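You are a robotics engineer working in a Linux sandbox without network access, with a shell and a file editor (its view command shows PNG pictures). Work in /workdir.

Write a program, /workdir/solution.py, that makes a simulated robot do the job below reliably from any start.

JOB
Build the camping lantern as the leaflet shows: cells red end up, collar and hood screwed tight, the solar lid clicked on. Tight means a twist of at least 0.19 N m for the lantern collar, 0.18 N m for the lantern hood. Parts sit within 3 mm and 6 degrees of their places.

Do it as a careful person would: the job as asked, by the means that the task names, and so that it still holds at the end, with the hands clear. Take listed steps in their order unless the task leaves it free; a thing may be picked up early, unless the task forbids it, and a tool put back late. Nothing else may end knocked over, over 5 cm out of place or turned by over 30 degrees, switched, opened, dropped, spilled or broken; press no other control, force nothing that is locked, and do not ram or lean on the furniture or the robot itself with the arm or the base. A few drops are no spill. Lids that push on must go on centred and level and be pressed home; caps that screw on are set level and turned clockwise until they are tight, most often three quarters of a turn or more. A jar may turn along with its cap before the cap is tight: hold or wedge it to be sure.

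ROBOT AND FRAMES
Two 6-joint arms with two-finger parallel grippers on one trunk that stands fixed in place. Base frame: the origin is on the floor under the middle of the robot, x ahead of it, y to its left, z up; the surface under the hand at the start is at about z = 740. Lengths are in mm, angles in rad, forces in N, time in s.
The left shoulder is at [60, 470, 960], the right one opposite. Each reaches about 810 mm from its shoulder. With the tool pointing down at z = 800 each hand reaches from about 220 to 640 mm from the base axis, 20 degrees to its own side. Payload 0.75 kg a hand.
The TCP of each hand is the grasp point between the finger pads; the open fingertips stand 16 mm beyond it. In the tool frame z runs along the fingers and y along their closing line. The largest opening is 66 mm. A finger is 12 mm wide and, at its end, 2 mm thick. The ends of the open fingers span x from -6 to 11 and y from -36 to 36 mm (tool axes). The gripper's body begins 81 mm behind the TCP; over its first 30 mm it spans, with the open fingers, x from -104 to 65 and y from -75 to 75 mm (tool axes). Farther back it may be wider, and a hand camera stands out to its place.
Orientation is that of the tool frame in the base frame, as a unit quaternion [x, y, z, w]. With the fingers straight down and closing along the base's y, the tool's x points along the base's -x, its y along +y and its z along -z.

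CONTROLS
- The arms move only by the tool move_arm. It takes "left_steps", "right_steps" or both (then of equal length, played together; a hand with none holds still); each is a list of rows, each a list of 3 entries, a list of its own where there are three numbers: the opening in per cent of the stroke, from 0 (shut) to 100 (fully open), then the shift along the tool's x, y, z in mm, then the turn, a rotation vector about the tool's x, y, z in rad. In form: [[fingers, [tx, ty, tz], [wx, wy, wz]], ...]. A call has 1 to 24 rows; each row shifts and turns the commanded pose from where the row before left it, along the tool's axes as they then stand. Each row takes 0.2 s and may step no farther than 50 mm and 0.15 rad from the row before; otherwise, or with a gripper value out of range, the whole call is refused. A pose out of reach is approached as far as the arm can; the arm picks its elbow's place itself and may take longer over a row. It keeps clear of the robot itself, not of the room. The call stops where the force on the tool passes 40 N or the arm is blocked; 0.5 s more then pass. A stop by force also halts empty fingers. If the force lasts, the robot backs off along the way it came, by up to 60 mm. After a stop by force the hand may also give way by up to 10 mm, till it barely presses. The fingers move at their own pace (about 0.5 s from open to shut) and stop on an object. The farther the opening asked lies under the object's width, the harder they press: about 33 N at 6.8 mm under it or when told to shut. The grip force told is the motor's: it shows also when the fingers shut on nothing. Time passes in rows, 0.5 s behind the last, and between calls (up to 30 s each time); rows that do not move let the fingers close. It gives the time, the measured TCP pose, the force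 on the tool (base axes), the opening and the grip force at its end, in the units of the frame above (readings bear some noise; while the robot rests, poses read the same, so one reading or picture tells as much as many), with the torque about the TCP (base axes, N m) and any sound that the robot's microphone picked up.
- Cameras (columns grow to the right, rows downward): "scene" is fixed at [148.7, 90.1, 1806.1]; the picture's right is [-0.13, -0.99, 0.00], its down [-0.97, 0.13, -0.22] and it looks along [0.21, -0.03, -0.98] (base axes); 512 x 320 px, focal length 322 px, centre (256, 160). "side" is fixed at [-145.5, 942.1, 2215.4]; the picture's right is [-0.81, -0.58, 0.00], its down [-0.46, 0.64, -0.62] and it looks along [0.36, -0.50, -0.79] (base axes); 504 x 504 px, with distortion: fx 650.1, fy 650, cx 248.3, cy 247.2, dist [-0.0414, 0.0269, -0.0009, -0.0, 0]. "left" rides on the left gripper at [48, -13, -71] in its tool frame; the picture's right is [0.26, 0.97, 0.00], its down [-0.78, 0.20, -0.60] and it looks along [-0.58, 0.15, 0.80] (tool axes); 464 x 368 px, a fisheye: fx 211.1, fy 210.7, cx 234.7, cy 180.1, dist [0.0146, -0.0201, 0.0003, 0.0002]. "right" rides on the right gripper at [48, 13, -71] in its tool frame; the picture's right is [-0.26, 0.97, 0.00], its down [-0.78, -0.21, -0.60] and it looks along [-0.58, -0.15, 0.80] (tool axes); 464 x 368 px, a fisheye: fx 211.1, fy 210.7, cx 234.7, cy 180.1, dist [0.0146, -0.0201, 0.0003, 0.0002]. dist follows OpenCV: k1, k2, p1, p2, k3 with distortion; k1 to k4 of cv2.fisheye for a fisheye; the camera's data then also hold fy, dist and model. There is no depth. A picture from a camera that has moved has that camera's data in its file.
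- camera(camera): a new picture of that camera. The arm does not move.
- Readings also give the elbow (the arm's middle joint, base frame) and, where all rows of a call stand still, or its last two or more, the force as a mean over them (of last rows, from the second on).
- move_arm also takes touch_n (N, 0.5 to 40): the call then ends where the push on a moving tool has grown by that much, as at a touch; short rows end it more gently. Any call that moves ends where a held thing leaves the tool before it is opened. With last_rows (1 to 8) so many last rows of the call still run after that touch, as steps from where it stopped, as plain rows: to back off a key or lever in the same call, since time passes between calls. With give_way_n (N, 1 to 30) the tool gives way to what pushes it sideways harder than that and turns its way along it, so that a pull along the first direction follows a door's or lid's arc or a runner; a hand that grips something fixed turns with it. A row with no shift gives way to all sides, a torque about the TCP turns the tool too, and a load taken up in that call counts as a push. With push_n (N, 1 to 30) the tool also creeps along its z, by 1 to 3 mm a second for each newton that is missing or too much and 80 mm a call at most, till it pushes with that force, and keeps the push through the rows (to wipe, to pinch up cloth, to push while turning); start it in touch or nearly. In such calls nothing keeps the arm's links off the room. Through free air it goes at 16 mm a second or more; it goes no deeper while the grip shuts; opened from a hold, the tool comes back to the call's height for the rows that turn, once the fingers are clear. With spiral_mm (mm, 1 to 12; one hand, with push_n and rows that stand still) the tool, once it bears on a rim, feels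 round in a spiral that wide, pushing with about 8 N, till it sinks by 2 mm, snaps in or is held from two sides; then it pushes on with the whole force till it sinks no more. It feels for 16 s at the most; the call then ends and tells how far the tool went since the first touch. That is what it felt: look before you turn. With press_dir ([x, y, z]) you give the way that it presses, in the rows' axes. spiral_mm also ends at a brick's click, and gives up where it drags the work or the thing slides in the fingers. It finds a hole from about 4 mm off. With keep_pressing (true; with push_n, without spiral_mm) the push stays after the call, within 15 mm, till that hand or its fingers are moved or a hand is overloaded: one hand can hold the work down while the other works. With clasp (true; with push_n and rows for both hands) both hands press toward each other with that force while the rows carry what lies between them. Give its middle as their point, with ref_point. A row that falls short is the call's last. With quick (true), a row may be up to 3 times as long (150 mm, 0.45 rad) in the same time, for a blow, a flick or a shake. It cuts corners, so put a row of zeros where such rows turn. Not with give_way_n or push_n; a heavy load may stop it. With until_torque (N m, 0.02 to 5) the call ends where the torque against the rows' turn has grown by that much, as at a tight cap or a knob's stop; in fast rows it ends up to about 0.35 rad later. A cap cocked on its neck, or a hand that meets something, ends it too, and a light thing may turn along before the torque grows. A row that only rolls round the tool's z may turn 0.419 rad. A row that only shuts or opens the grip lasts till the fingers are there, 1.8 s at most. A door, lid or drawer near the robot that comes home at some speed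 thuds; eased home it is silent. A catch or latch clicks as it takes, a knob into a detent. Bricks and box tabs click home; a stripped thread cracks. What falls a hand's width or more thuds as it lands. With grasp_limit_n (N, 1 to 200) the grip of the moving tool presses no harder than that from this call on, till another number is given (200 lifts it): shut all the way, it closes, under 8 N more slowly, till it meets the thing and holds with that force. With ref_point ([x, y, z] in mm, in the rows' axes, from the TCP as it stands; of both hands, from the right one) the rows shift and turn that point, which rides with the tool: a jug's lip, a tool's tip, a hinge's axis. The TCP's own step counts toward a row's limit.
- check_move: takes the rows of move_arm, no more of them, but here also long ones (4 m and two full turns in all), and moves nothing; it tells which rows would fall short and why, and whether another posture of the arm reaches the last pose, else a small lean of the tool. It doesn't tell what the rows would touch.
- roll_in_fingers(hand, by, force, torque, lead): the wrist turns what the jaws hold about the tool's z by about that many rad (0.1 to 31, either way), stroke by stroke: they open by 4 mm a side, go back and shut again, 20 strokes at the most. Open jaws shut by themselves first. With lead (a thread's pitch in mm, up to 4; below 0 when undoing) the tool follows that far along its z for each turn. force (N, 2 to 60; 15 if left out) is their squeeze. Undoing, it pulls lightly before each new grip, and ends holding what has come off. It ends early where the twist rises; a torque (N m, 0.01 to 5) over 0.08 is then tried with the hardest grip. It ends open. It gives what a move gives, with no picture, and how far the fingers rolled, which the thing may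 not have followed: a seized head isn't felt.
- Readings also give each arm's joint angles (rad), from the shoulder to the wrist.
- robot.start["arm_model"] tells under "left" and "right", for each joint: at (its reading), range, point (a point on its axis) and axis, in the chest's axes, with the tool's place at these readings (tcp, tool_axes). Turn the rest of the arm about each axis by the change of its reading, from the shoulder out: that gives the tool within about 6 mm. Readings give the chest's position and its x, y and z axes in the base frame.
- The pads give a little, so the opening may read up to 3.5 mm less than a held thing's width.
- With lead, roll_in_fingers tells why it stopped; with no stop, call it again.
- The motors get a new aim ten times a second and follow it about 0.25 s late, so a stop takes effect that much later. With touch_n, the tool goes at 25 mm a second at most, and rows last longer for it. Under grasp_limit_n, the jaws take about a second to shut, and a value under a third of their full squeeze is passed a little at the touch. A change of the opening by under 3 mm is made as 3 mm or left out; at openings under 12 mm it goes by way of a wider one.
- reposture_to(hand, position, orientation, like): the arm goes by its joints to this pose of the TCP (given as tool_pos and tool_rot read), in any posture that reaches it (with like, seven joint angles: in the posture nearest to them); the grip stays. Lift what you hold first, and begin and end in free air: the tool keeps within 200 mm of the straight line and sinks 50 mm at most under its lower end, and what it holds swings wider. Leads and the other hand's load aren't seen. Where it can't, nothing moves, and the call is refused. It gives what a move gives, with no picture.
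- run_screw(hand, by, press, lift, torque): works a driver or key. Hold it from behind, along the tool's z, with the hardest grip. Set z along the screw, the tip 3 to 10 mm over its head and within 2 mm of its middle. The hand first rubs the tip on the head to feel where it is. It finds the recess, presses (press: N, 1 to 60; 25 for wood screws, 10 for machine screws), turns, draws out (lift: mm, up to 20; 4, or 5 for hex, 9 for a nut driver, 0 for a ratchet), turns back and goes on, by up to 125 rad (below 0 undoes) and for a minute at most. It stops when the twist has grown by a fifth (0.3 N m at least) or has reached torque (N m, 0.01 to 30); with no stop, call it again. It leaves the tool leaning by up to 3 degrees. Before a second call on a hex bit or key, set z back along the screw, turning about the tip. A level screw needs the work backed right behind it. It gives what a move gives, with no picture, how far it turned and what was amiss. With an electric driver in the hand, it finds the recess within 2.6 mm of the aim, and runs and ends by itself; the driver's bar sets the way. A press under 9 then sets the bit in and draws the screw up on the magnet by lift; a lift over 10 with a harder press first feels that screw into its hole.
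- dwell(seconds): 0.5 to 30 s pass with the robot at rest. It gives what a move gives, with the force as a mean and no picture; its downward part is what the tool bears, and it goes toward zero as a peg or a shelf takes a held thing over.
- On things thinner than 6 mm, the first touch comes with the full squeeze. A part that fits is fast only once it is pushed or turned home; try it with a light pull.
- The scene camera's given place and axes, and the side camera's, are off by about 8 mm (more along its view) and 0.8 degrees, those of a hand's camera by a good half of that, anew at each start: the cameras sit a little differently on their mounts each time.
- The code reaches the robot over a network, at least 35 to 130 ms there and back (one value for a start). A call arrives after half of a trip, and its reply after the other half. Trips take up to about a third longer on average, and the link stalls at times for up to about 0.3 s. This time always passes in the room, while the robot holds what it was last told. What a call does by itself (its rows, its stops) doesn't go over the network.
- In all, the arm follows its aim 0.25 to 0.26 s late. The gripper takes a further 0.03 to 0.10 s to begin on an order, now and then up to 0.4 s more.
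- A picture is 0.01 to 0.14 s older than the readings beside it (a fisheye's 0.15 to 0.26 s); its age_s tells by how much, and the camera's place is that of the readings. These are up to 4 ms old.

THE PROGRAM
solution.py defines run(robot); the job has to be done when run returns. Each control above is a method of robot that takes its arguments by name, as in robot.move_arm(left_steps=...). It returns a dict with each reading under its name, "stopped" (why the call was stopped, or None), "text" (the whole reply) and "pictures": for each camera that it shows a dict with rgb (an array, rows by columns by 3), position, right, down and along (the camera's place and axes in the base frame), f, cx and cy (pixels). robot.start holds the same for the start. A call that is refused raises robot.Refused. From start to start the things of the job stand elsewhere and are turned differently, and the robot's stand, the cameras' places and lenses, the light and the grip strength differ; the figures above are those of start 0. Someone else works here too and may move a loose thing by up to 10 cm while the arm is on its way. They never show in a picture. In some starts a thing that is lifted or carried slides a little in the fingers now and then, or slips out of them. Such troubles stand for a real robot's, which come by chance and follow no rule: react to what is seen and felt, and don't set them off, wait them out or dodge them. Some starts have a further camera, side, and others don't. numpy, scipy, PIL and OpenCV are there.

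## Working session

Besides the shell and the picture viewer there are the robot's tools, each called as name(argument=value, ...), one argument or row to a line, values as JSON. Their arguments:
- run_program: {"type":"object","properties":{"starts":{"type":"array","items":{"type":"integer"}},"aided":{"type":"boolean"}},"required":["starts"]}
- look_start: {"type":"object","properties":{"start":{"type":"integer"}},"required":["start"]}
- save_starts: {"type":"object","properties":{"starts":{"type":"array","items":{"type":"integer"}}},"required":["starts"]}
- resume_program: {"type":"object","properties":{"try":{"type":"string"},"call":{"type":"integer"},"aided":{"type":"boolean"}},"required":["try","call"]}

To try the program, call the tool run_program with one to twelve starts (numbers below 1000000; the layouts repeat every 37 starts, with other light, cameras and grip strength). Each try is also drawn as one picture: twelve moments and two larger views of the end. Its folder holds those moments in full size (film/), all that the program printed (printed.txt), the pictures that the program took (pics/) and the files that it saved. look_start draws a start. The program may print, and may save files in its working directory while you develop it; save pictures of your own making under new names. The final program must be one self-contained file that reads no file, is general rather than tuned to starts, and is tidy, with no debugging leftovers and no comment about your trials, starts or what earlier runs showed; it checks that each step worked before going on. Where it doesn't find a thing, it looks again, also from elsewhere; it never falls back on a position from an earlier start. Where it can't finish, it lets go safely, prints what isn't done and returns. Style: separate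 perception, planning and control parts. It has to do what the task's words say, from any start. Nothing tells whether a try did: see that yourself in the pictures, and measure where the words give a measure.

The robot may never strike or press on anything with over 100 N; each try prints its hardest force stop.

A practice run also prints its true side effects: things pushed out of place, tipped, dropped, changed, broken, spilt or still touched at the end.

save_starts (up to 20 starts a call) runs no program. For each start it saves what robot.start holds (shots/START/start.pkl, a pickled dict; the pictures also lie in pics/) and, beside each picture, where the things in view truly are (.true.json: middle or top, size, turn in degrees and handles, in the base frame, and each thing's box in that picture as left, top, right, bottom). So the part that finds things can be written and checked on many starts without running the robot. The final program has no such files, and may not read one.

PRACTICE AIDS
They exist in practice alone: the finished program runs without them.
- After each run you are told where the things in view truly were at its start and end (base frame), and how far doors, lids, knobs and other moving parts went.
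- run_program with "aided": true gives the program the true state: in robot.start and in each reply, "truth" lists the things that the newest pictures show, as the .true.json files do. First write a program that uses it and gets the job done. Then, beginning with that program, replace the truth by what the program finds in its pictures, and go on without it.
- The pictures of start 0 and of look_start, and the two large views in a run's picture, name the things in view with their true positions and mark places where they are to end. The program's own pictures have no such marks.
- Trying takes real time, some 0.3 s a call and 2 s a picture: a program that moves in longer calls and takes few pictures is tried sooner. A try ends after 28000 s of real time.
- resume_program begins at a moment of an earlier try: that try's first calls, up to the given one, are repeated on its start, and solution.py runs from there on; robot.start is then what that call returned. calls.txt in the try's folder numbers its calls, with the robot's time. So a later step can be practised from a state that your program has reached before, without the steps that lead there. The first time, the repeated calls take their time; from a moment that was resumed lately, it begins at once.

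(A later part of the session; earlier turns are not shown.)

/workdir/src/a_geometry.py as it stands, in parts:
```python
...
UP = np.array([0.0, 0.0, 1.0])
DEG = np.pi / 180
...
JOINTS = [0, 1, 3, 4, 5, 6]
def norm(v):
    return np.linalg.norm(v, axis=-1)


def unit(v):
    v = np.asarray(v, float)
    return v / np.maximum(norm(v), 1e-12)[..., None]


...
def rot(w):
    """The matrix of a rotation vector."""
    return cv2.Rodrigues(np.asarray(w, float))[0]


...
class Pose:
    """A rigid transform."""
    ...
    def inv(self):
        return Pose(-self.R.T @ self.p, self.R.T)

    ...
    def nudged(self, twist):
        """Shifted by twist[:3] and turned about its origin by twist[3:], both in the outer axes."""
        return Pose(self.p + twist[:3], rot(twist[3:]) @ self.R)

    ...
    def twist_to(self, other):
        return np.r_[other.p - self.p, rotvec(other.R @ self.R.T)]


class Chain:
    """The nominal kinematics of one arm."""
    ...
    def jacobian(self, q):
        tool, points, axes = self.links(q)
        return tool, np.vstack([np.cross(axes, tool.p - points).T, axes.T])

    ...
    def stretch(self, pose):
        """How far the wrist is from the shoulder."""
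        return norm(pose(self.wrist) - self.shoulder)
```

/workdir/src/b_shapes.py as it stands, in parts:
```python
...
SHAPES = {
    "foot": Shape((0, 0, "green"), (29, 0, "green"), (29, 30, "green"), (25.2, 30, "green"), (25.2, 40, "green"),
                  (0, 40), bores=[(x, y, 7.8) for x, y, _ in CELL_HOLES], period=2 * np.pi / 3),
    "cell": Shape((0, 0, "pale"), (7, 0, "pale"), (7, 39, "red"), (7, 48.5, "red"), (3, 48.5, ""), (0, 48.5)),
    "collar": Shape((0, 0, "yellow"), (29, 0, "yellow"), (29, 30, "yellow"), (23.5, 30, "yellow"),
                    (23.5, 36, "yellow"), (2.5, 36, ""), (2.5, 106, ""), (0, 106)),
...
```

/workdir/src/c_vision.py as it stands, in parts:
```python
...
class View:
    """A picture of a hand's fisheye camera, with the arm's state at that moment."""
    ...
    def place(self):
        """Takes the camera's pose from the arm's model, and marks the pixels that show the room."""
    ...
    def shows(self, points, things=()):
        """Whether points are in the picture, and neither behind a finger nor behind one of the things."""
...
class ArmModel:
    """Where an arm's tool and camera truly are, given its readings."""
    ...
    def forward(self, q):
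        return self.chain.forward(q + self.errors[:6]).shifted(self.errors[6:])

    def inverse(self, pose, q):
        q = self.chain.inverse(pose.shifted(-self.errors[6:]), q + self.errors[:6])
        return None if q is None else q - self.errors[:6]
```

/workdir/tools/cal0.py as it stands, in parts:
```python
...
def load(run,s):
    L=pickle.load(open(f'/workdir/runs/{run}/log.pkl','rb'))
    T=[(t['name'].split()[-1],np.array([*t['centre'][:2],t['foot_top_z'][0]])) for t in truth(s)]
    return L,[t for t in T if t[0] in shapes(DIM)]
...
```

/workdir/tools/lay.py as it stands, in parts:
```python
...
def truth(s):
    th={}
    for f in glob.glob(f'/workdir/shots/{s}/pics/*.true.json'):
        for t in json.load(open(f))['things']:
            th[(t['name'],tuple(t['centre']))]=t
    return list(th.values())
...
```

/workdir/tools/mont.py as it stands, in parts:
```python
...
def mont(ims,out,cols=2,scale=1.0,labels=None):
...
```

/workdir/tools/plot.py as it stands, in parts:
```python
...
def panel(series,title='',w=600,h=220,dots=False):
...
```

```bash
cd /workdir && rm -f v37*.pkl; python3 tools/lay.py; cat tools/dims.py; cat tools/lay.py tools/mont.py; python3 - <<'E'
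import pickle
s=pickle.load(open('shots/0/start.pkl','rb'))
for k,v in s.items():
    if k!='pictures' and k!='text': print(k,v)
E
```

```text
0 ['side'] towe(297,344,0) cell(396,352,4) cell(602,178,0) cell(569,252,0) coll(458,212,0) foot(426,98,0) glob(372,-134,0) hood(485,-124,0) cone(633,-249,0) lid(382,-266,0)
1 ['side'] towe(586,91,0) cell(289,288,0) cell(567,276,0) cell(383,230,4) coll(314,205,0) foot(500,-6,0) glob(447,140,0) hood(409,-126,0) cone(406,-217,0) lid(333,37,0)
2 ['side'] towe(484,173,0) cell(476,419,0) cell(492,346,0) cell(569,-88,0) coll(595,91,0) foot(443,63,0) glob(383,-116,0) hood(494,-15,0) cone(649,-260,0) lid(368,-209,0)
3 ['side'] towe(438,137,0) cell(360,183,0) cell(436,181,0) cell(496,114,0) coll(517,180,0) foot(500,390,0) glob(461,21,0) hood(497,-267,0) cone(553,-108,0) lid(613,51,0)
4 ['side'] towe(335,196,0) cell(497,214,0) cell(499,16,0) cell(512,-18,0) coll(502,-184,0) foot(410,-19,0) glob(409,-137,0) hood(593,-195,0) leaf(782,-171,0) cone(489,-358,0) lid(371,-306,0)
5 ['side'] towe(464,163,0) cell(294,346,0) cell(440,277,0) cell(535,164,0) coll(508,296,0) foot(382,-12,0) glob(496,-42,0) hood(401,-204,0) cone(386,-93,0) lid(503,-149,0)
6 ['side'] towe(467,393,0) cell(619,351,0) cell(383,251,0) cell(335,342,0) coll(354,171,0) foot(497,117,0) glob(584,47,0) hood(448,-34,0) cone(565,-137,0) plug(551,596,-1,T90) lid(478,-160,0)
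7 ['side'] towe(569,255,0) cell(307,411,0) cell(383,325,4) cell(456,226,0) coll(465,368,0) foot(377,99,0) glob(364,-147,0) hood(503,167,0) leaf(740,194,0) cone(431,-46,0) plug(501,646,-1,T90) lid(526,47,0)
8 ['side'] towe(355,44,0) cell(368,314,0) cell(433,325,4) cell(557,-35,0) coll(454,-21,0) foot(547,-109,0) glob(546,261,0) hood(390,-136,0) cone(352,-38,0) lid(544,46,0)
9 ['side'] towe(523,10,0) cell(435,353,0) cell(395,-15,0) cell(463,-41,0) coll(391,-79,0) foot(316,93,0) glob(299,-41,0) hood(543,-213,0) leaf(729,25,0) cone(445,-176,0) lid(384,-296,0)
10 ['side'] towe(499,265,0) cell(550,351,0) cell(556,289,0) cell(551,169,0) coll(565,-4,0) foot(463,91,0) glob(446,-42,0) hood(350,-93,0) cone(488,-177,0) lid(605,-164,0)
11 ['side'] towe(467,109,0) cell(548,270,0) cell(383,275,4) cell(540,115,0) coll(507,190,0) foot(286,219,0) glob(551,8,0) hood(372,-63,0) cone(325,-222,0) lid(320,72,0)
12 ['side'] towe(411,469,0) cell(460,366,0) cell(299,383,0) cell(354,71,0) coll(427,162,0) foot(363,-190,0) glob(440,-104,0) hood(434,-18,0) leaf(645,83,0) cone(317,-39,0) lid(497,-208,0)
13 ['side'] towe(505,-15,0) cell(296,70,0) cell(355,-26,0) cell(422,-135,0) coll(535,-253,0) foot(474,86,0) glob(496,-145,0) hood(297,-332,0) leaf(728,-276,0) cone(481,-414,0) plug(501,296,-1,T90) lid(325,-516,0)
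14 ['side'] towe(287,293,0) cell(443,230,0) cell(475,99,0) cell(512,19,0) coll(448,-170,0) foot(476,-42,0) glob(432,-325,0) hood(386,-39,0) cone(636,-278,0) lid(310,-167,0)
15 ['side'] towe(565,134,0) cell(473,349,0) cell(524,231,0) cell(468,172,0) coll(476,66,0) foot(363,83,0) glob(543,-73,0) hood(459,-155,0) leaf(724,89,0) cone(320,-223,0) lid(315,-86,0)
16 ['side'] towe(443,245,0) cell(477,373,0) cell(445,413,0) cell(532,106,0) coll(417,104,0) foot(645,-200,0) glob(475,-104,0) hood(304,-38,0) leaf(704,99,0) cone(482,-261,0) lid(374,-177,0)
17 ['side'] towe(449,374,0) cell(404,455,0) cell(515,144,0) cell(474,128,0) coll(543,218,0) foot(402,57,0) glob(510,-140,0) hood(504,31,0) leaf(732,66,0) cone(376,-43,0) lid(339,-172,0)
18 ['side'] towe(388,63,0) cell(386,282,0) cell(335,111,0) cell(477,71,0) coll(316,-88,0) foot(307,31,0) glob(440,-128,0) hood(553,-167,0) cone(527,-9,0) lid(311,-321,0)
19 ['side'] towe(344,-50,0) cell(297,186,0) cell(355,155,0) cell(384,38,0) coll(565,110,0) foot(536,-9,0) glob(626,-250,0) hood(489,-122,0) leaf(724,24,0) cone(314,-233,0) plug(501,496,-1,T90) lid(321,-365,0)
20 ['side'] towe(379,93,0) cell(571,401,0) cell(460,290,0) cell(483,97,0) coll(506,168,0) foot(360,288,0) glob(560,309,0) hood(418,-180,0) cone(554,-143,0) plug(551,646,-1,T90) lid(591,76,0)
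21 ['side'] towe(377,-15,0) cell(422,316,0) cell(510,241,0) cell(356,104,0) coll(334,-89,0) foot(464,-104,0) glob(504,38,0) hood(562,-63,0) leaf(721,-102,0) cone(387,-186,0) lid(476,-361,0)
22 ['side'] towe(487,42,0) cell(300,180,0) cell(428,82,0) cell(363,24,0) coll(395,-165,0) foot(484,-148,0) glob(479,-274,0) hood(480,-37,0) leaf(713,63,0) cone(310,-172,0) plug(501,496,-1,T90) lid(334,-331,0)
23 ['side'] towe(545,288,0) cell(473,384,0) cell(483,275,4) cell(528,155,0) coll(509,33,0) foot(417,65,0) glob(620,-8,0) hood(589,-185,0) cone(665,168,0) plug(601,596,-1,T90) lid(453,-62,0)
24 ['side'] towe(454,160,0) cell(263,143,0) cell(306,-34,0) cell(387,-56,0) coll(430,-346,0) foot(454,0,0) glob(426,-465,0) hood(477,-163,0) leaf(689,-128,0) cone(330,-153,0) plug(451,346,-1,T90) lid(307,-425,0)
25 ['side'] towe(570,163,0) cell(332,208,0) cell(383,275,4) cell(403,50,0) coll(503,112,0) foot(472,200,0) glob(383,-122,0) hood(339,129,0) cone(456,-256,0) lid(453,-15,0)
26 ['side'] towe(505,214,0) cell(599,227,0) cell(433,125,4) cell(423,8,0) coll(493,-112,0) foot(613,97,0) glob(439,-409,0) hood(490,-199,0) cone(360,-198,0) lid(394,-304,0)
27 ['side'] towe(432,228,0) cell(486,277,0) cell(516,204,0) cell(587,114,0) coll(420,128,0) foot(311,-111,0) glob(529,52,0) hood(514,-80,0) cone(356,9,0) lid(349,-234,0)
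28 ['side'] towe(345,206,0) cell(290,416,0) cell(292,227,0) cell(383,280,4) coll(489,269,0) foot(436,-84,0) glob(563,88,0) hood(644,-219,0) leaf(716,69,0) cone(442,44,0) lid(396,-218,0)
29 ['side'] towe(511,54,0) cell(407,388,0) cell(383,275,4) cell(311,165,0) coll(334,-6,0) foot(444,30,0) glob(416,-172,0) hood(313,87,0) cone(569,-218,0) lid(335,-260,0)
30 ['side'] towe(384,49,0) cell(414,306,0) cell(383,175,4) cell(393,-38,0) coll(477,-60,0) foot(458,62,0) glob(454,-300,0) hood(422,-206,0) cone(575,-260,0) lid(327,-206,0)
31 ['side'] towe(415,117,0) cell(387,335,-3,T90) cell(569,189,0) cell(452,113,0) coll(566,11,0) foot(426,43,0) glob(380,-253,0) hood(455,-95,0) cone(367,-156,0) lid(617,-280,0)
32 ['side'] torc(390,-615,-15,T85) towe(354,-24,0) cell(334,209,0) cell(496,196,0) cell(449,114,0) coll(438,-78,0) foot(413,-213,0) glob(577,147,0) hood(509,-220,0) cone(602,-224,0) lid(472,32,0)
33 ['side'] towe(331,34,0) cell(571,148,0) cell(326,127,0) cell(348,-40,0) coll(431,-193,0) foot(457,-58,0) glob(316,-143,0) hood(311,-235,0) cone(541,-161,0) lid(549,-475,0)
34 ['side'] towe(606,145,0) cell(478,315,0) cell(485,98,4) cell(599,-13,0) coll(603,55,0) foot(463,-149,0) glob(420,-14,0) hood(559,-247,0) cone(586,-119,0) lid(595,-376,0)
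35 ['side'] towe(426,100,0) cell(664,411,0) cell(312,238,0) cell(473,80,0) coll(335,127,0) foot(499,167,0) glob(544,22,0) hood(376,22,0) leaf(713,81,0) cone(466,-73,0) plug(501,646,-1,T90) lid(378,-79,0)
36 ['side'] towe(588,251,0) cell(392,392,0) cell(487,259,0) cell(520,227,0) coll(389,12,0) foot(528,51,0) glob(564,149,0) hood(429,-145,0) cone(499,-50,0) lid(595,-56,0)
{'lantern foot': {(58.0, 58.0, 40.0)}, 'lantern cell': {(14.0, 14.0, 50.0)}, 'lamp tower': {(18.0, 21.0, 40.0)}, 'lantern globe': {(54.0, 53.0, 60.0)}, 'mirror cone': {(55.0, 52.0, 18.0)}, 'lantern collar': {(58.0, 58.0, 106.0)}, 'lantern hood': {(58.0, 58.0, 18.0)}, 'solar lid': {(53.0, 53.0, 10.0)}, 'lantern leaflet': {(420.0, 193.0, 265.0)}, 'orange plug': {(12.0, 12.0, 48.0)}, 'green solar torch': {(60.0, 60.0, 171.0)}}
import sys; sys.path[:0]=['/workdir/src','/workdir/tools']
import pickle,v0
V0,T0,D=pickle.load(open('/workdir/v37_1.0.pkl','rb'))
from c_vision import *
from lay import truth
from mont import mont
np.set_printoptions(suppress=True,linewidth=200)
st=pickle.load(open('/workdir/shots/0/start.pkl','rb'))
L=pickle.load(open('/workdir/runs/005_start37/log.pkl','rb'))
M={s:ArmModel(st,s) for s in SIDES}
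mk=lambda l:View(l[2],M[l[1]],np.array(l[3][l[1]+'_joint angles'])[JOINTS],l[3][l[1]+'_finger_gap'])
for s in SIDES: print(fit_mount(M[s],[mk(l) for l in L if l[0]=='f' and l[1]==s][:4]),M[s].mount.p)
M['left'].errors=np.r_[np.radians([-.96,-.1,.65,2.64,-.4,1.11]),1.2,2.8,4.1];M['right'].errors=np.r_[np.radians([-.27,-.5,.7,1.04,2.13,-2.56]),10.4,-1.8,0]
V=[mk(l) for l in L if l[0]!='f']
T=[Thing(t['name'].split()[-1],Pose([*t['centre'][:2],t['foot_top_z'][0]],rot(UP*t['yaw']*DEG))) for t in truth(0)]
def crop(v,t,pts=None,n=300):
    uv=v.project(t.middle);h=max(t.shape.radius*1.5,30)*211/norm(v.pose.p-t.middle);s=n/(2*h)
    A=np.array([[s,0,n/2-s*uv[0]],[0,s,n/2-s*uv[1]]]);im=cv2.warpAffine(v.rgb.clip(0,255).astype(np.uint8)[...,::-1],A,(n,n),flags=cv2.INTER_CUBIC)
    P,px,nr,f=v.edges_of(t,[t],2)
    for u,ff in zip(v.project(P),f): cv2.circle(im,tuple((A@np.r_[u,1]).round().astype(int).tolist()),1,(255,0,255) if ff else (255,0,0),-1)
    return im
if __name__=='__main__':
  ims=[]
  for t in T[:1]+T[3:]:
    c=sorted([v for v in V if v.shows(t.pose(t.shape.skin[0])).mean()>.95],key=lambda v:norm(v.pose.p-t.pose.p))
    for v in (c[0],c[3],c[8]):
        fs=[Fit([v],[Thing(t.kind,Pose())],t.pose.nudged(np.r_[0,0,0,0,0,a]),[5,5,3,.003,.003,.3]) for a in (np.arange(4)/4*t.shape.period if t.shape.period else [0])]
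        f=max(fs,key=lambda f:f.support)
        print(t.kind,int(norm(v.pose.p-t.pose.p)),f.matched,f.expected,np.median(abs(f.misses)).round(2),t.pose.twist_to(f.pose).round(2))
        ims.append(crop(v,Thing(t.kind,f.pose)))
  mont(ims,'/workdir/pics/m.png',6)
import json,glob,pickle,numpy as np
def truth(s):
    th={}
    for f in glob.glob(f'/workdir/shots/{s}/pics/*.true.json'):
        for t in json.load(open(f))['things']:
            th[(t['name'],tuple(t['centre']))]=t
    return list(th.values())
if __name__=='__main__':
  for s in range(37):
    d=pickle.load(open(f'/workdir/shots/{s}/start.pkl','rb'))
    T=sorted(truth(s),key=lambda t:t['name'])
    print(s,list(d['pictures'])[3:], ' '.join(f"{t['name'].split()[-1][:4]}({t['centre'][0]:.0f},{t['centre'][1]:.0f},{t['foot_top_z'][0]-740:.0f}{',T%d'%t['tilt'] if t['tilt'] else ''})" for t in T))
  sz={}
  for s in range(37):
    for t in truth(s): sz.setdefault(t['name'],set()).add(tuple(t['size']))
  print(sz)
import sys,cv2,numpy as np
def mont(ims,out,cols=2,scale=1.0,labels=None):
    ims=[cv2.resize(i,None,fx=scale,fy=scale,interpolation=cv2.INTER_CUBIC) if scale!=1 else i.copy() for i in ims]
    h=max(i.shape[0] for i in ims);w=max(i.shape[1] for i in ims)
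    rows=(len(ims)+cols-1)//cols
    W=np.zeros((rows*h,cols*w,3),np.uint8)
    for k,i in enumerate(ims):
        if labels: cv2.putText(i,str(labels[k]),(3,12),0,0.42,(0,255,255),1,cv2.LINE_AA)
        W[k//cols*h:k//cols*h+i.shape[0],k%cols*w:k%cols*w+i.shape[1]]=i
    cv2.imwrite(out,W)
if __name__=='__main__':
    cols=int(sys.argv[1]);sc=float(sys.argv[2])
    mont([cv2.imread(f) for f in sys.argv[3:]],'/workdir/pics/m.png',cols,sc,[f.split('/')[-1] for f in sys.argv[3:]])
stopped None
time_s 0.0
left_tool_pos [339.1, 244.2, 1050.1]
left_tool_rot [0.001, 1.0, 0.006, -0.009]
left_ft_force [-0.1, -0.2, 0.4]
left_moment [0.03, -0.02, 0.02]
left_finger_gap 66.1
left_finger_force 0.2
left_joint angles [0.679, 0.014, 0.0, 1.588, 0.002, 1.562, 0.675]
left_elbow [110.0, 430.0, 1259.0]
right_tool_pos [334.5, -111.4, 1030.7]
right_tool_rot [-0.003, 1.0, -0.009, -0.007]
right_ft_force [0.1, -0.1, 0.2]
right_moment [-0.03, 0.03, 0.0]
right_finger_gap 66.1
right_finger_force 0.0
right_joint angles [0.918, 0.34, 0.0, 1.206, 0.002, 1.62, 0.909]
right_elbow [154.9, -345.9, 1223.0]
chest position [0.1, -0.0, 960.0]
chest axes [[1.0, 0.0, 0.0], [0.0, 1.0, 0.0], [0.0, 0.0, 1.0]]
arm_model {'left': {'at': [0.67893, 0.01379, 0.0, 1.58808, 0.00192, 1.56242, 0.67579], 'range': [[-3.05433, 3.05433], [-1.81514, 1.22173], [0.0, 0.0], [0.03491, 3.10669], [-3.05433, 3.05433], [-1.8326, 2.19911], [-3.05433, 3.05433]], 'point': [[60.0, 470.0, -48.0], [60.0, 470.0, 0.0], [60.0, 470.0, 0.0], [109.5, 430.0, 299.2], [265.1, 304.5, 293.0], [342.9, 241.7, 289.9], [340.9, 243.0, 185.2]], 'axis': [[0.0, 0.0, -1.0], [0.628, 0.7782, 0.0], [0.0, 0.0, 0.0], [0.628, 0.7782, 0.0], [-0.7778, 0.6277, 0.0309], [0.6279, 0.7783, -0.0019], [0.0187, -0.0126, 0.9997]], 'slides': [False, False, False, False, False, False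, False], 'tcp': [339.2, 244.2, 90.2], 'tool_axes': [[-0.9998, 0.0022, 0.0179], [0.0024, 0.9999, 0.0126], [-0.0179, 0.0126, -0.9998]]}, 'right': {'at': [0.91735, 0.33982, 0.0, 1.20585, 0.0014, 1.61949, 0.90984], 'range': [[-3.05433, 3.05433], [-1.81514, 1.22173], [0.0, 0.0], [0.03491, 3.10669], [-3.05433, 3.05433], [-1.8326, 2.19911], [-3.05433, 3.05433]], 'point': [[60.0, -470.0, -48.1], [60.0, -470.0, 0.0], [60.0, -470.0, 0.0], [154.9, -346.0, 263.0], [276.5, -187.3, 268.0], [337.3, -107.9, 270.5], [335.6, -109.8, 165.8]], 'axis': [[0.0, 0.0, 1.0], [-0.794, 0.6079, 0.0], [0.0, 0.0, 0.0], [-0.794, 0.6079, 0.0], [0.6078, 0.7937, 0.0251], [-0.794, 0.6079, 0.0013], [-0.0154, -0.0179, -0.9997]], 'slides': [False, False, False, False, False, False, False], 'tcp': [334.3, -111.5, 70.8], 'tool_axes': [[-0.9999, -0.0066, 0.0147], [-0.0069, 0.9998, -0.0178], [-0.0146, -0.0179, -0.9997]]}}
```

View /workdir/start0/pics/000_side.png

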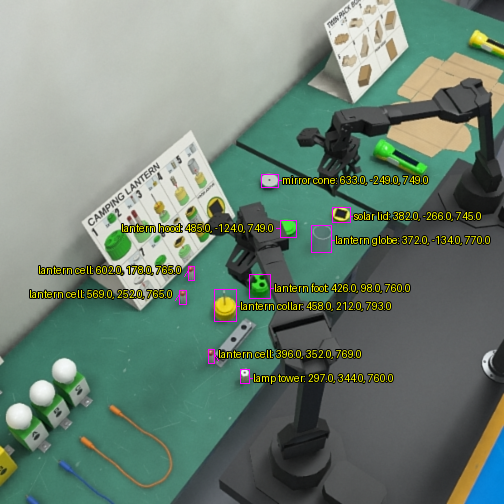

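View /workdir/start0/pics/000_left.png

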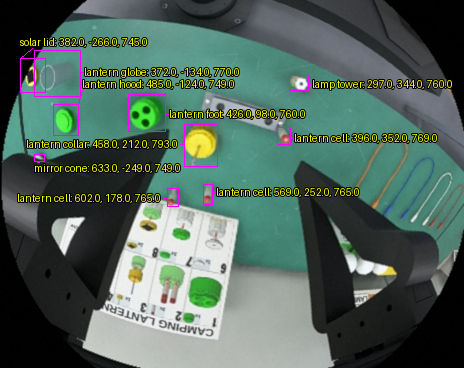

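```bash
cd /workdir && cat tools/plot.py; cat > tools/stiff.py <<'E'
import sys; sys.path[:0]=['/workdir/src','/workdir/tools']
import pickle
from a_geometry import *
from plot import panel
from mont import mont
np.set_printoptions(suppress=True,linewidth=200,precision=2)
st=pickle.load(open('/workdir/shots/0/start.pkl','rb'))
L=pickle.load(open('/workdir/runs/006_start0/log.pkl','rb'))
ch=Chain(st,'left')
E=[];T=[];Q=[];C=[]
for tag,q,o in L:
    if tag is None: continue
    m=np.array(o['left_joint angles'])[JOINTS]
    t,J=ch.jacobian(m)
    w=np.r_[o['left_ft_force'],np.array(o['left_moment'])*1000]
    E.append(q-m);T.append(-J.T@w/1000);Q.append(m);C.append(q)
E=np.array(E);T=np.array(T);Q=np.array(Q);C=np.array(C)
for j in range(6):
    A=np.c_[E[:,j],np.ones(len(E))]
    k,c=np.linalg.lstsq(A,T[:,j],rcond=None)[0]
    print(j,'K',round(k,2),'centre mrad',round(-c/k*1000,1),'resid Nm',np.std(T[:,j]-A@[k,c]).round(3),'tau range',np.percentile(T[:,j],[2,98]),'lag',np.percentile(E[:,j]*1000,[2,98]))
print(L[10][2]['text'])
E
python3 tools/stiff.py; cat tools/lag2.py
```

```text
import cv2,numpy as np
COL=[(200,0,0),(0,140,0),(0,0,220),(0,160,200),(200,0,200),(100,100,100),(200,160,0)]
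def panel(series,title='',w=600,h=220,dots=False):
    im=np.full((h,w,3),255,np.uint8)
    series=[(np.arange(len(s)),np.asarray(s)) if not isinstance(s,tuple) else (np.asarray(s[0]),np.asarray(s[1])) for s in series]
    x0=min(np.nanmin(s[0]) for s in series);x1=max(np.nanmax(s[0]) for s in series)+1e-9
    y0=min(np.nanmin(s[1]) for s in series);y1=max(np.nanmax(s[1]) for s in series)+1e-9
    f=lambda x,y:np.c_[50+(x-x0)/(x1-x0)*(w-60),h-18-(y-y0)/(y1-y0)*(h-36)].astype(np.int32)
    for y in np.linspace(y0,y1,5):
        p=f(np.array([x0]),np.array([y]))[0];cv2.line(im,(50,int(p[1])),(w-10,int(p[1])),(225,225,225));cv2.putText(im,'%.3g'%y,(1,int(p[1])+3),0,0.36,(0,0,0))
    for x in np.linspace(x0,x1,5):
        p=f(np.array([x]),np.array([y0]))[0];cv2.putText(im,'%.4g'%x,(int(p[0])-22,h-3),0,0.36,(0,0,0))
    for k,(x,y) in enumerate(series):
        ok=np.isfinite(y);P=f(x[ok],y[ok])
        if not dots: cv2.polylines(im,[P],False,COL[k%7],1,cv2.LINE_AA)
        for p in P: cv2.circle(im,(int(p[0]),int(p[1])),2 if dots else 1,COL[k%7],-1)
    cv2.putText(im,title,(60,12),0,0.45,(0,0,0))
    return im
0 K 19.12 centre mrad 0.8 resid Nm 0.255 tau range [-0.53  0.51] lag [-6.48  6.14]
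1 K 9.73 centre mrad -8.9 resid Nm 0.458 tau range [-0.94  0.86] lag [-30.77  -0.96]
2 K 30.77 centre mrad 11.5 resid Nm 0.773 tau range [-1.51  1.51] lag [ 5.24 19.24]
3 K 4.16 centre mrad 9.4 resid Nm 0.098 tau range [-0.19  0.19] lag [ 3.03 12.03]
4 K 75.56 centre mrad -8.2 resid Nm 0.452 tau range [-1.07  1.16] lag [-16.64  -0.64]
5 K 3.51 centre mrad -0.3 resid Nm 0.028 tau range [-0.06  0.07] lag [-8.9   5.72]
time_s: 14.9
left_tool_pos: [319.9, 1.1, 899.5]
left_tool_rot: [0.502, 0.865, 0.006, -0.002]
left_ft_force: [-2.1, 3.9, -0.3]
left_moment: [0.03, 0.03, -0.03]
left_finger_gap: 66.1
left_finger_force: 0.1
left_joint angles: [1.068, 0.717, 0.0, 1.012, -0.009, 1.421, 0.017]
left_elbow: [177.0, 258.1, 1147.1]
right_tool_pos: [336.1, -349.6, 1033.0]
right_tool_rot: [-0.003, 1.0, -0.004, -0.009]
right_ft_force: [1.8, 1.7, -0.2]
right_moment: [0.0, 0.0, -0.04]
right_finger_gap: 66.1
right_finger_force: 0.0
right_joint angles: [0.41, -0.173, 0.0, 1.854, 0.0, 1.482, 0.405]
right_elbow: [67.0, -467.0, 1266.1]
left joints allow a turn about the tool's z of: [2.967, -2.967]
chest position: [0.1, -0.0, 960.0]
chest axes: [[1.0, 0.0, 0.0], [0.0, 1.0, 0.0], [0.0, 0.0, 1.0]]
from v0 import *
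st=pickle.load(open('/workdir/shots/0/start.pkl','rb'))
np.set_printoptions(suppress=True,linewidth=200)
for run in ('005_start0','005_start37'):
  L=pickle.load(open(f'/workdir/runs/{run}/log.pkl','rb'))
  for side in SIDES:
    ch=Chain(st,side);R=[l for l in L if l[1]==side and l[0]=='r'];X=[]
    for a,b in zip(R,R[1:]):
        q=np.array(b[3][side+'_joint angles'])[JOINTS];A=Pose(*a[4:6]);B=Pose(*b[4:6])
        qc=ch.inverse(B,q);q0=ch.inverse(B.nudged(B.twist_to(A)*.15),q)
        if qc is None or q0 is None or abs(qc-q).max()>.06: break
        X.append((B,q,qc,qc-q0))
    def f(x):
        E=ch.tool.nudged(x[:6])@ch.tool.inv()
        return np.concatenate([(np.linalg.solve(ch.jacobian(qc)[1],B.twist_to(E@B))+qc-q-np.sign(d)*x[6:])*(abs(d)>.015) for B,q,qc,d in X])*1000
    r=least_squares(f,np.zeros(12),loss='soft_l1',x_scale=[1]*3+[.001]*9)
    print(side,r.x[:3].round(1),(r.x[3:]*1000).round(1),r.fun.reshape(-1,6).std(0).round(1),Rotation.from_matrix(ch.tool.nudged(r.x[:6]).R).as_quat().round(4))
    tw=np.array([(lambda m:np.r_[m.p,rotvec(m.R)*1000])(Pose(l[3][side+'_tool_pos'],Rotation.from_quat(l[3][side+'_tool_rot']).as_matrix()).inv()@View(l[2]).pose) for l in R])
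    print(tw.mean(0).round(2),tw.std(0).round(2))
for s in range(6):
    d=pickle.load(open(f'/workdir/shots/{s}/start.pkl','rb'));print(d['left_tool_rot'],d['right_tool_rot'],(np.array(d['arm_model']['left']['at'])/(2*np.pi/4096)).round(2),(np.array(d['left_joint angles'])/(2*np.pi/4096)).round(1))
```

```bash
cd /workdir && cat >> tools/stiff.py <<'E'
ims=[]
for j in range(6):
    s=slice(j*120,j*120+120)
    ims+= [panel([(C[s,j]-C[s,j][0])*1000,(Q[s,j]-C[s,j][0])*1000],f'j{j} cmd,meas',500,180),panel([T[s,j]],'tau',500,180),panel([T[:,j]],'tau all',500,180)]
mont(ims,'/workdir/pics/m.png',3)
E
python3 tools/stiff.py >/dev/null
```

```text
(no output)
```

View /workdir/pics/m.png

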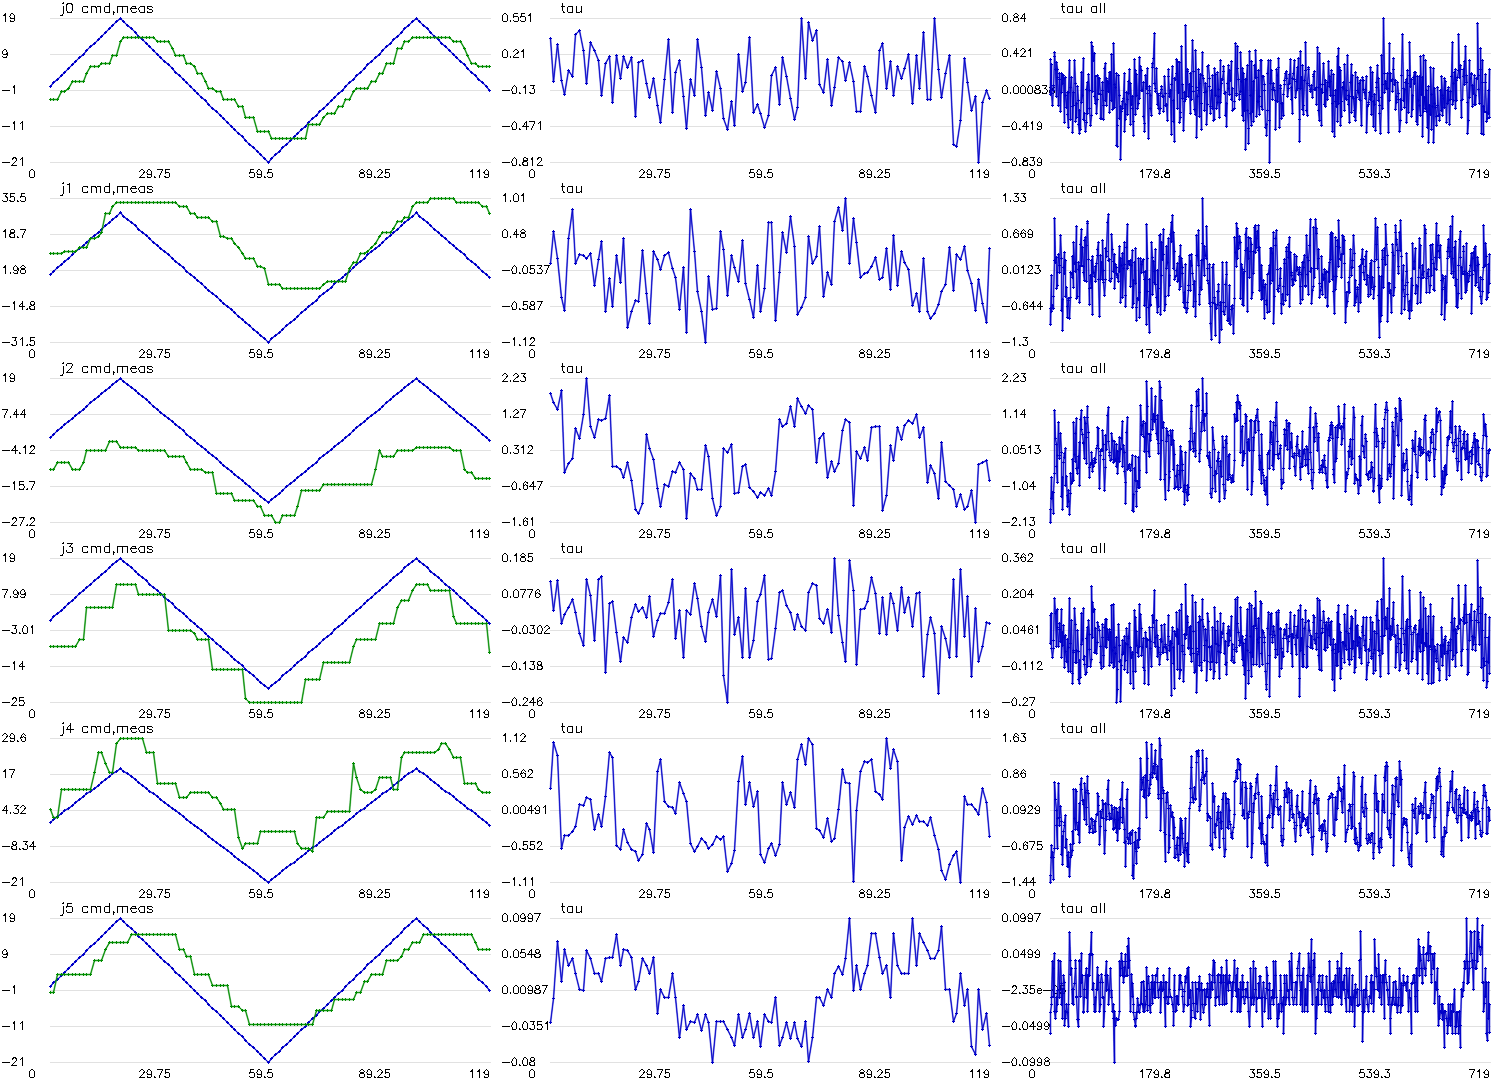

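```bash
cd /workdir && cat >> tools/stiff.py <<'E'
P=np.array([o['left_tool_pos'] for t,q,o in L if t is not None]);PC=np.array([ch.forward(q).p for q in C])
rad=unit(np.r_[(P[0]-ch.shoulder)[:2],0]);tan=np.cross(UP,rad)
ims=[panel([E[:,j]*1000],f'lag j{j}',1500,130) for j in range(6)]+[panel([(PC-P)@d],n,1500,130) for d,n in ((rad,'rad'),(tan,'tan'),(UP,'z'))]
mont(ims,'/workdir/pics/m.png',1)
E
python3 tools/stiff.py >/dev/null
```

```text
(no output)
```

View /workdir/pics/m.png

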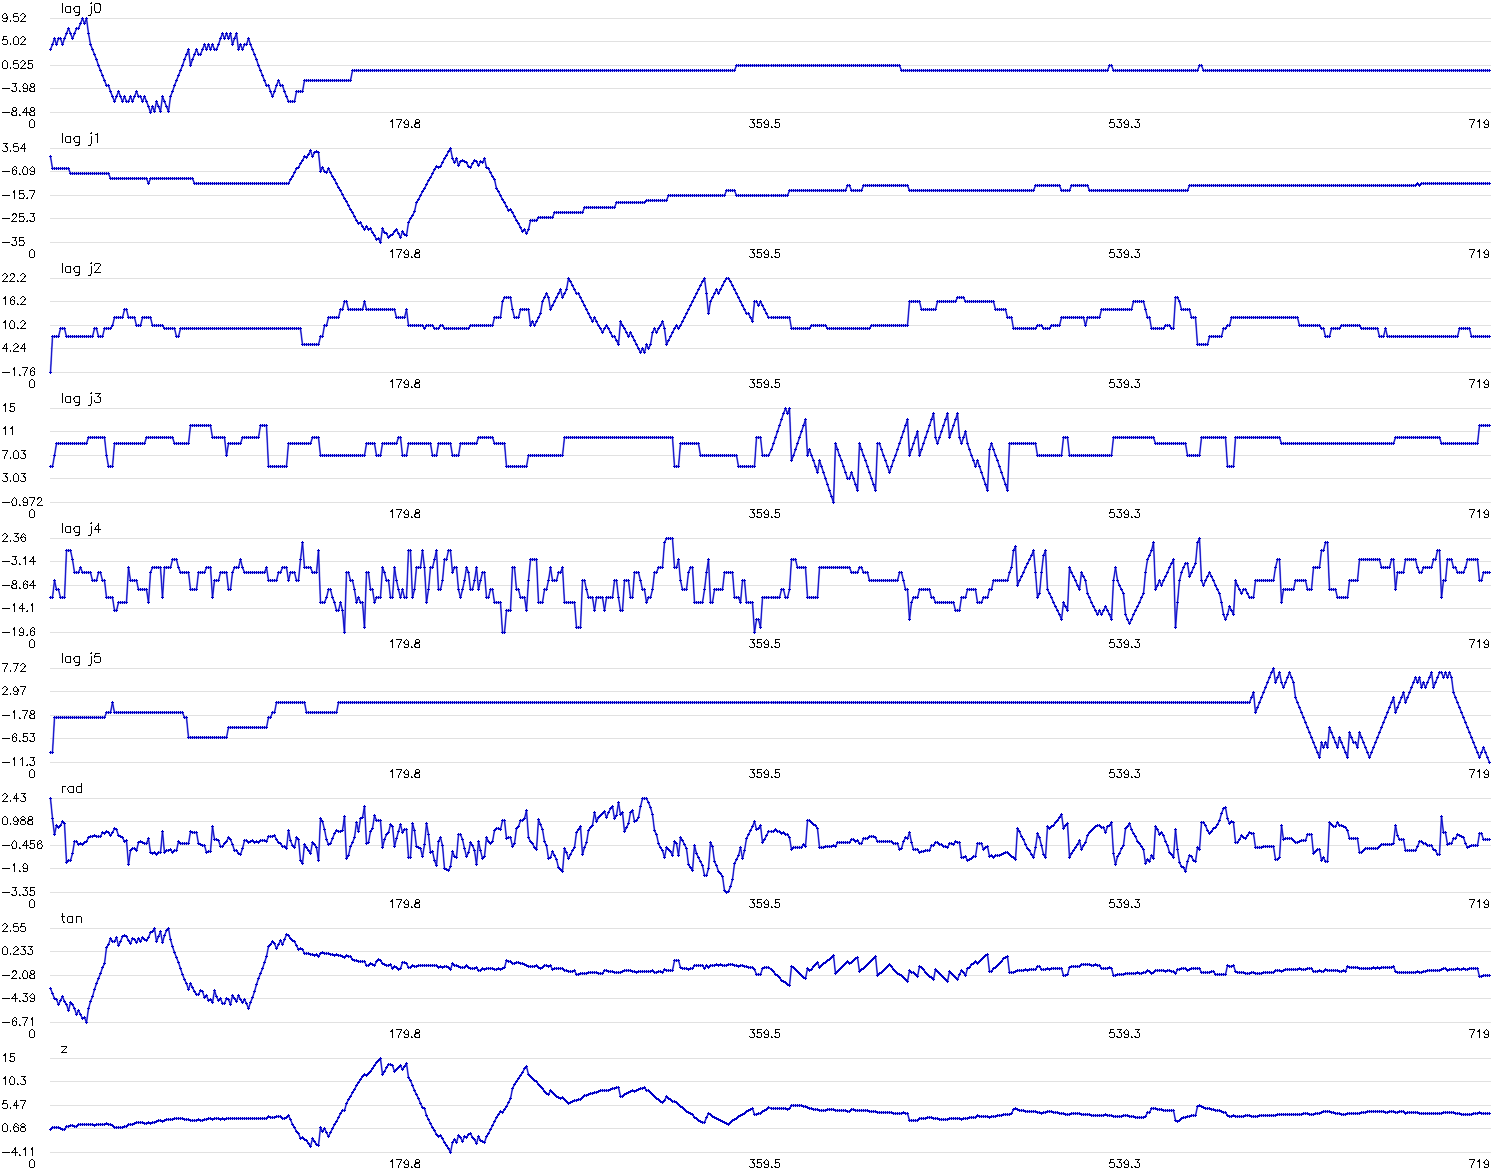

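```bash
cd /workdir && cat > tools/design.py <<'E'
import sys; sys.path[:0]=['/workdir/src','/workdir/tools']
import pickle
from c_vision import *
from lay import truth
np.set_printoptions(suppress=True,linewidth=200,precision=2)
st=pickle.load(open('/workdir/shots/0/start.pkl','rb'))
M=ArmModel(st,'left');ch=M.chain
V=View(st['pictures']['left'],M,ch.at,66)
DOWN=np.diag([-1.,1,-1])
def pose(x,y,z,f,l,s=0): return Pose([x,y,z],rot(UP*f*DEG)@rot([0,-l*DEG,0])@rot([s*DEG,0,0])@DOWN)
LAY=[]
for s in range(0,37,2):
    P=np.array([t['centre'] for t in truth(s) if t['name'].split()[-1] in SHAPES]);LAY+=[P,P*(1,-1,1)]
def ik(p):
    q=ch.at.copy();a=ch.tool
    for t in (.25,.5,.75,1):
        q=ch.inverse(a.nudged(a.twist_to(p)*t),q)
        if q is None: return None
    return q
def Jerr(q):
    t,J=ch.jacobian(q);return t,np.c_[J,np.r_[np.eye(3),np.zeros((3,3))]]
def info(c):
    p=pose(*c)
    if ch.stretch(p)>575: return None
    q=ik(p)
    if q is None or q[4]<.4 or q[4]>2.05 or abs(q[5])>2.6: return None
    V.q=q;V.place();t,J=Jerr(q);out=[]
    for P in LAY:
        ok=np.all([V.shows(P+d) for d in ([20,0,0],[-20,0,0],[0,20,0],[0,-20,0])],0)&(norm(P-V.pose.p)<450)
        rows=[]
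        for i in np.where(ok)[0]:
            d=P[i]-V.pose.p;r=norm(d);u=d/r;a=unit(np.cross(u,[1,2,.1]));b=np.cross(u,a)
            W=np.array([a/(.15+r*.0012),b/(.15+r*.0012),u/(r*r*1e-4)])
            A=np.zeros((3,35));B=np.c_[W,np.cross(P[i]-t.p,W)]
            A[:,:9]=B@J;A[:,9+2*i:11+2*i]=-W[:,:2];A[:,29:]=B;rows.append(A)
        A=np.concatenate(rows+[np.zeros((1,35))]);H=A.T@A
        H[29:,29:]+=np.diag(1/np.array([.25]*3+[.0012]*3)**2)
        out.append(H[:29,:29]-H[:29,29:]@np.linalg.solve(H[29:,29:],H[29:,:29]))
    return np.array(out)
WORK=[Jerr(ik(pose(*c)))[1] for c in ((330,0,800,-60,0),(330,0,880,-60,0),(330,0,800,0,0),(450,100,770,0,0),(330,330,770,0,0),(560,250,770,0,10))]
rel=WORK[0]-Jerr(ik(pose(310,30,860,-60,0)))[1]
def sig(H):
    C=np.linalg.inv(H)[:,:9,:9]
    return np.sqrt(np.array([np.einsum('ij,njk,ik->ni',J,C,J) for J in WORK+[rel,WORK[0]-WORK[2]]]))
def cost(H):
    s=sig(H);w=np.array([.3,.3,1,300,300,100])
    return ((s[:6]*w)**2).sum(2).mean()+((s[6:,:,:3]*4)**2).sum(2).mean()
rng=np.random.default_rng(0);C=[]
while len(C)<500:
    c=(int(rng.integers(26,46))*10,int(rng.integers(-8,43))*10,int(rng.choice([900,950,1000])),int(rng.integers(-18,12))*10,int(rng.integers(-3,4))*10)
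    i=info(c)
    if i is not None: C.append((c,i))
H=np.array([np.diag(1/np.r_[M.SPREAD,[100]*20]**2)]*len(LAY))
for c in ((330,400,1000,0,15),(330,200,1000,0,15),(330,0,1000,0,15)): H=H+info(c)
for k in range(12):
    c,i=min(C,key=lambda ci:cost(H+ci[1]));H=H+i;s=sig(H)*[1,1,1,1/DEG,1/DEG,1/DEG]
    print(c,round(cost(H),2),s[0].mean(0),s[0].max(0),s[6].mean(0)[:3],s[7].mean(0)[:3])
E
time python3 tools/design.py
```

```text
(430, 130, 900, -110, 0) 18.78 [8.94 7.09 0.79 0.17 0.14 0.88] [9.06 7.16 0.96 0.29 0.19 0.94] [0.46 0.38 0.21] [0. 0. 0.]
(260, -30, 900, -40, 0) 17.19 [8.9  7.03 0.53 0.13 0.12 0.85] [9.05 7.13 0.62 0.19 0.16 0.88] [0.45 0.35 0.16] [0. 0. 0.]
(440, -20, 900, -60, 20) 16.58 [8.86 7.   0.46 0.12 0.1  0.84] [8.98 7.08 0.54 0.16 0.14 0.85] [0.44 0.33 0.13] [0. 0. 0.]
(420, 370, 950, -100, 30) 16.17 [8.85 6.99 0.45 0.1  0.07 0.83] [8.98 7.07 0.53 0.13 0.09 0.85] [0.44 0.33 0.12] [0. 0. 0.]
(260, 220, 900, -30, 30) 15.92 [8.84 6.98 0.43 0.09 0.06 0.83] [8.97 7.07 0.51 0.13 0.08 0.85] [0.44 0.32 0.1 ] [0. 0. 0.]
(320, -40, 900, -80, 30) 15.74 [8.82 6.97 0.4  0.08 0.06 0.83] [8.97 7.06 0.45 0.12 0.08 0.84] [0.44 0.31 0.09] [0. 0. 0.]
(450, 160, 900, -170, 20) 15.62 [8.82 6.97 0.35 0.08 0.05 0.83] [8.97 7.06 0.4  0.11 0.07 0.84] [0.44 0.31 0.09] [0. 0. 0.]
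(360, 20, 900, 20, 30) 15.54 [8.82 6.97 0.32 0.07 0.05 0.83] [8.97 7.06 0.36 0.1  0.06 0.84] [0.44 0.31 0.08] [0. 0. 0.]
(440, 200, 900, -180, -20) 15.47 [8.82 6.97 0.28 0.07 0.05 0.83] [8.97 7.06 0.31 0.09 0.06 0.84] [0.44 0.31 0.08] [0. 0. 0.]
(270, 420, 900, -80, 20) 15.41 [8.82 6.97 0.28 0.06 0.04 0.83] [8.97 7.06 0.31 0.08 0.06 0.84] [0.44 0.3  0.07] [0. 0. 0.]
(380, -60, 900, -70, 20) 15.36 [8.81 6.96 0.28 0.06 0.04 0.83] [8.91 7.02 0.3  0.08 0.05 0.84] [0.43 0.3  0.07] [0. 0. 0.]
(290, 60, 900, 30, 30) 15.33 [8.81 6.96 0.26 0.06 0.04 0.83] [8.91 7.02 0.29 0.07 0.05 0.84] [0.43 0.3  0.07] [0. 0. 0.]
real	0m13.793s
user	0m13.834s
sys	0m0.076s
```

```bash
cd /workdir && sed -i 's/^H=np.array(\[np.diag/M.SPREAD[[0,6,7]]*=1e-3\nH=np.array([np.diag/; s/rng.integers(26,46)/rng.integers(26,44)/' tools/design.py && python3 tools/design.py
```

```text
(410, 0, 900, 70, -30) 3.88 [0.66 0.74 0.87 0.19 0.13 0.19] [0.95 1.04 1.24 0.27 0.21 0.3 ] [0.17 0.29 0.23] [0. 0. 0.]
(430, 160, 900, -170, 20) 2.13 [0.46 0.58 0.54 0.14 0.11 0.14] [0.68 0.88 0.73 0.23 0.17 0.19] [0.12 0.21 0.17] [0. 0. 0.]
(260, 220, 900, -30, 30) 1.43 [0.29 0.45 0.52 0.12 0.09 0.11] [0.42 0.68 0.7  0.21 0.13 0.15] [0.1  0.17 0.13] [0. 0. 0.]
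(260, -30, 900, -40, 0) 1.01 [0.26 0.4  0.42 0.1  0.07 0.1 ] [0.37 0.57 0.52 0.16 0.1  0.12] [0.08 0.14 0.11] [0. 0. 0.]
(270, 420, 900, -80, 20) 0.81 [0.25 0.37 0.42 0.09 0.06 0.09] [0.35 0.57 0.52 0.14 0.09 0.12] [0.07 0.13 0.09] [0. 0. 0.]
(420, 200, 900, -180, -20) 0.69 [0.24 0.36 0.37 0.08 0.06 0.08] [0.33 0.53 0.44 0.12 0.08 0.1 ] [0.07 0.12 0.09] [0. 0. 0.]
(290, 60, 900, 30, 30) 0.58 [0.23 0.32 0.34 0.08 0.05 0.08] [0.29 0.43 0.4  0.11 0.07 0.1 ] [0.06 0.11 0.08] [0. 0. 0.]
(420, -80, 900, -50, 30) 0.51 [0.22 0.31 0.32 0.07 0.05 0.07] [0.27 0.4  0.36 0.09 0.07 0.08] [0.06 0.1  0.08] [0. 0. 0.]
(430, 160, 900, -170, 20) 0.46 [0.21 0.29 0.29 0.07 0.05 0.07] [0.26 0.38 0.32 0.09 0.06 0.08] [0.05 0.1  0.07] [0. 0. 0.]
(260, -30, 900, -40, 0) 0.42 [0.2  0.28 0.27 0.06 0.05 0.06] [0.25 0.38 0.3  0.09 0.06 0.07] [0.05 0.09 0.07] [0. 0. 0.]
(400, 370, 950, -100, 30) 0.38 [0.19 0.27 0.27 0.06 0.04 0.06] [0.24 0.35 0.29 0.08 0.05 0.07] [0.05 0.09 0.07] [0. 0. 0.]
(420, 10, 950, -110, 30) 0.35 [0.18 0.26 0.26 0.06 0.04 0.06] [0.23 0.33 0.28 0.08 0.05 0.07] [0.05 0.08 0.07] [0. 0. 0.]
```

```bash
cd /workdir && python3 tools/mont.py 3 1 shots/{13,24,33,12,7,20}/pics/*side.png
```

```text
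(no output)
```

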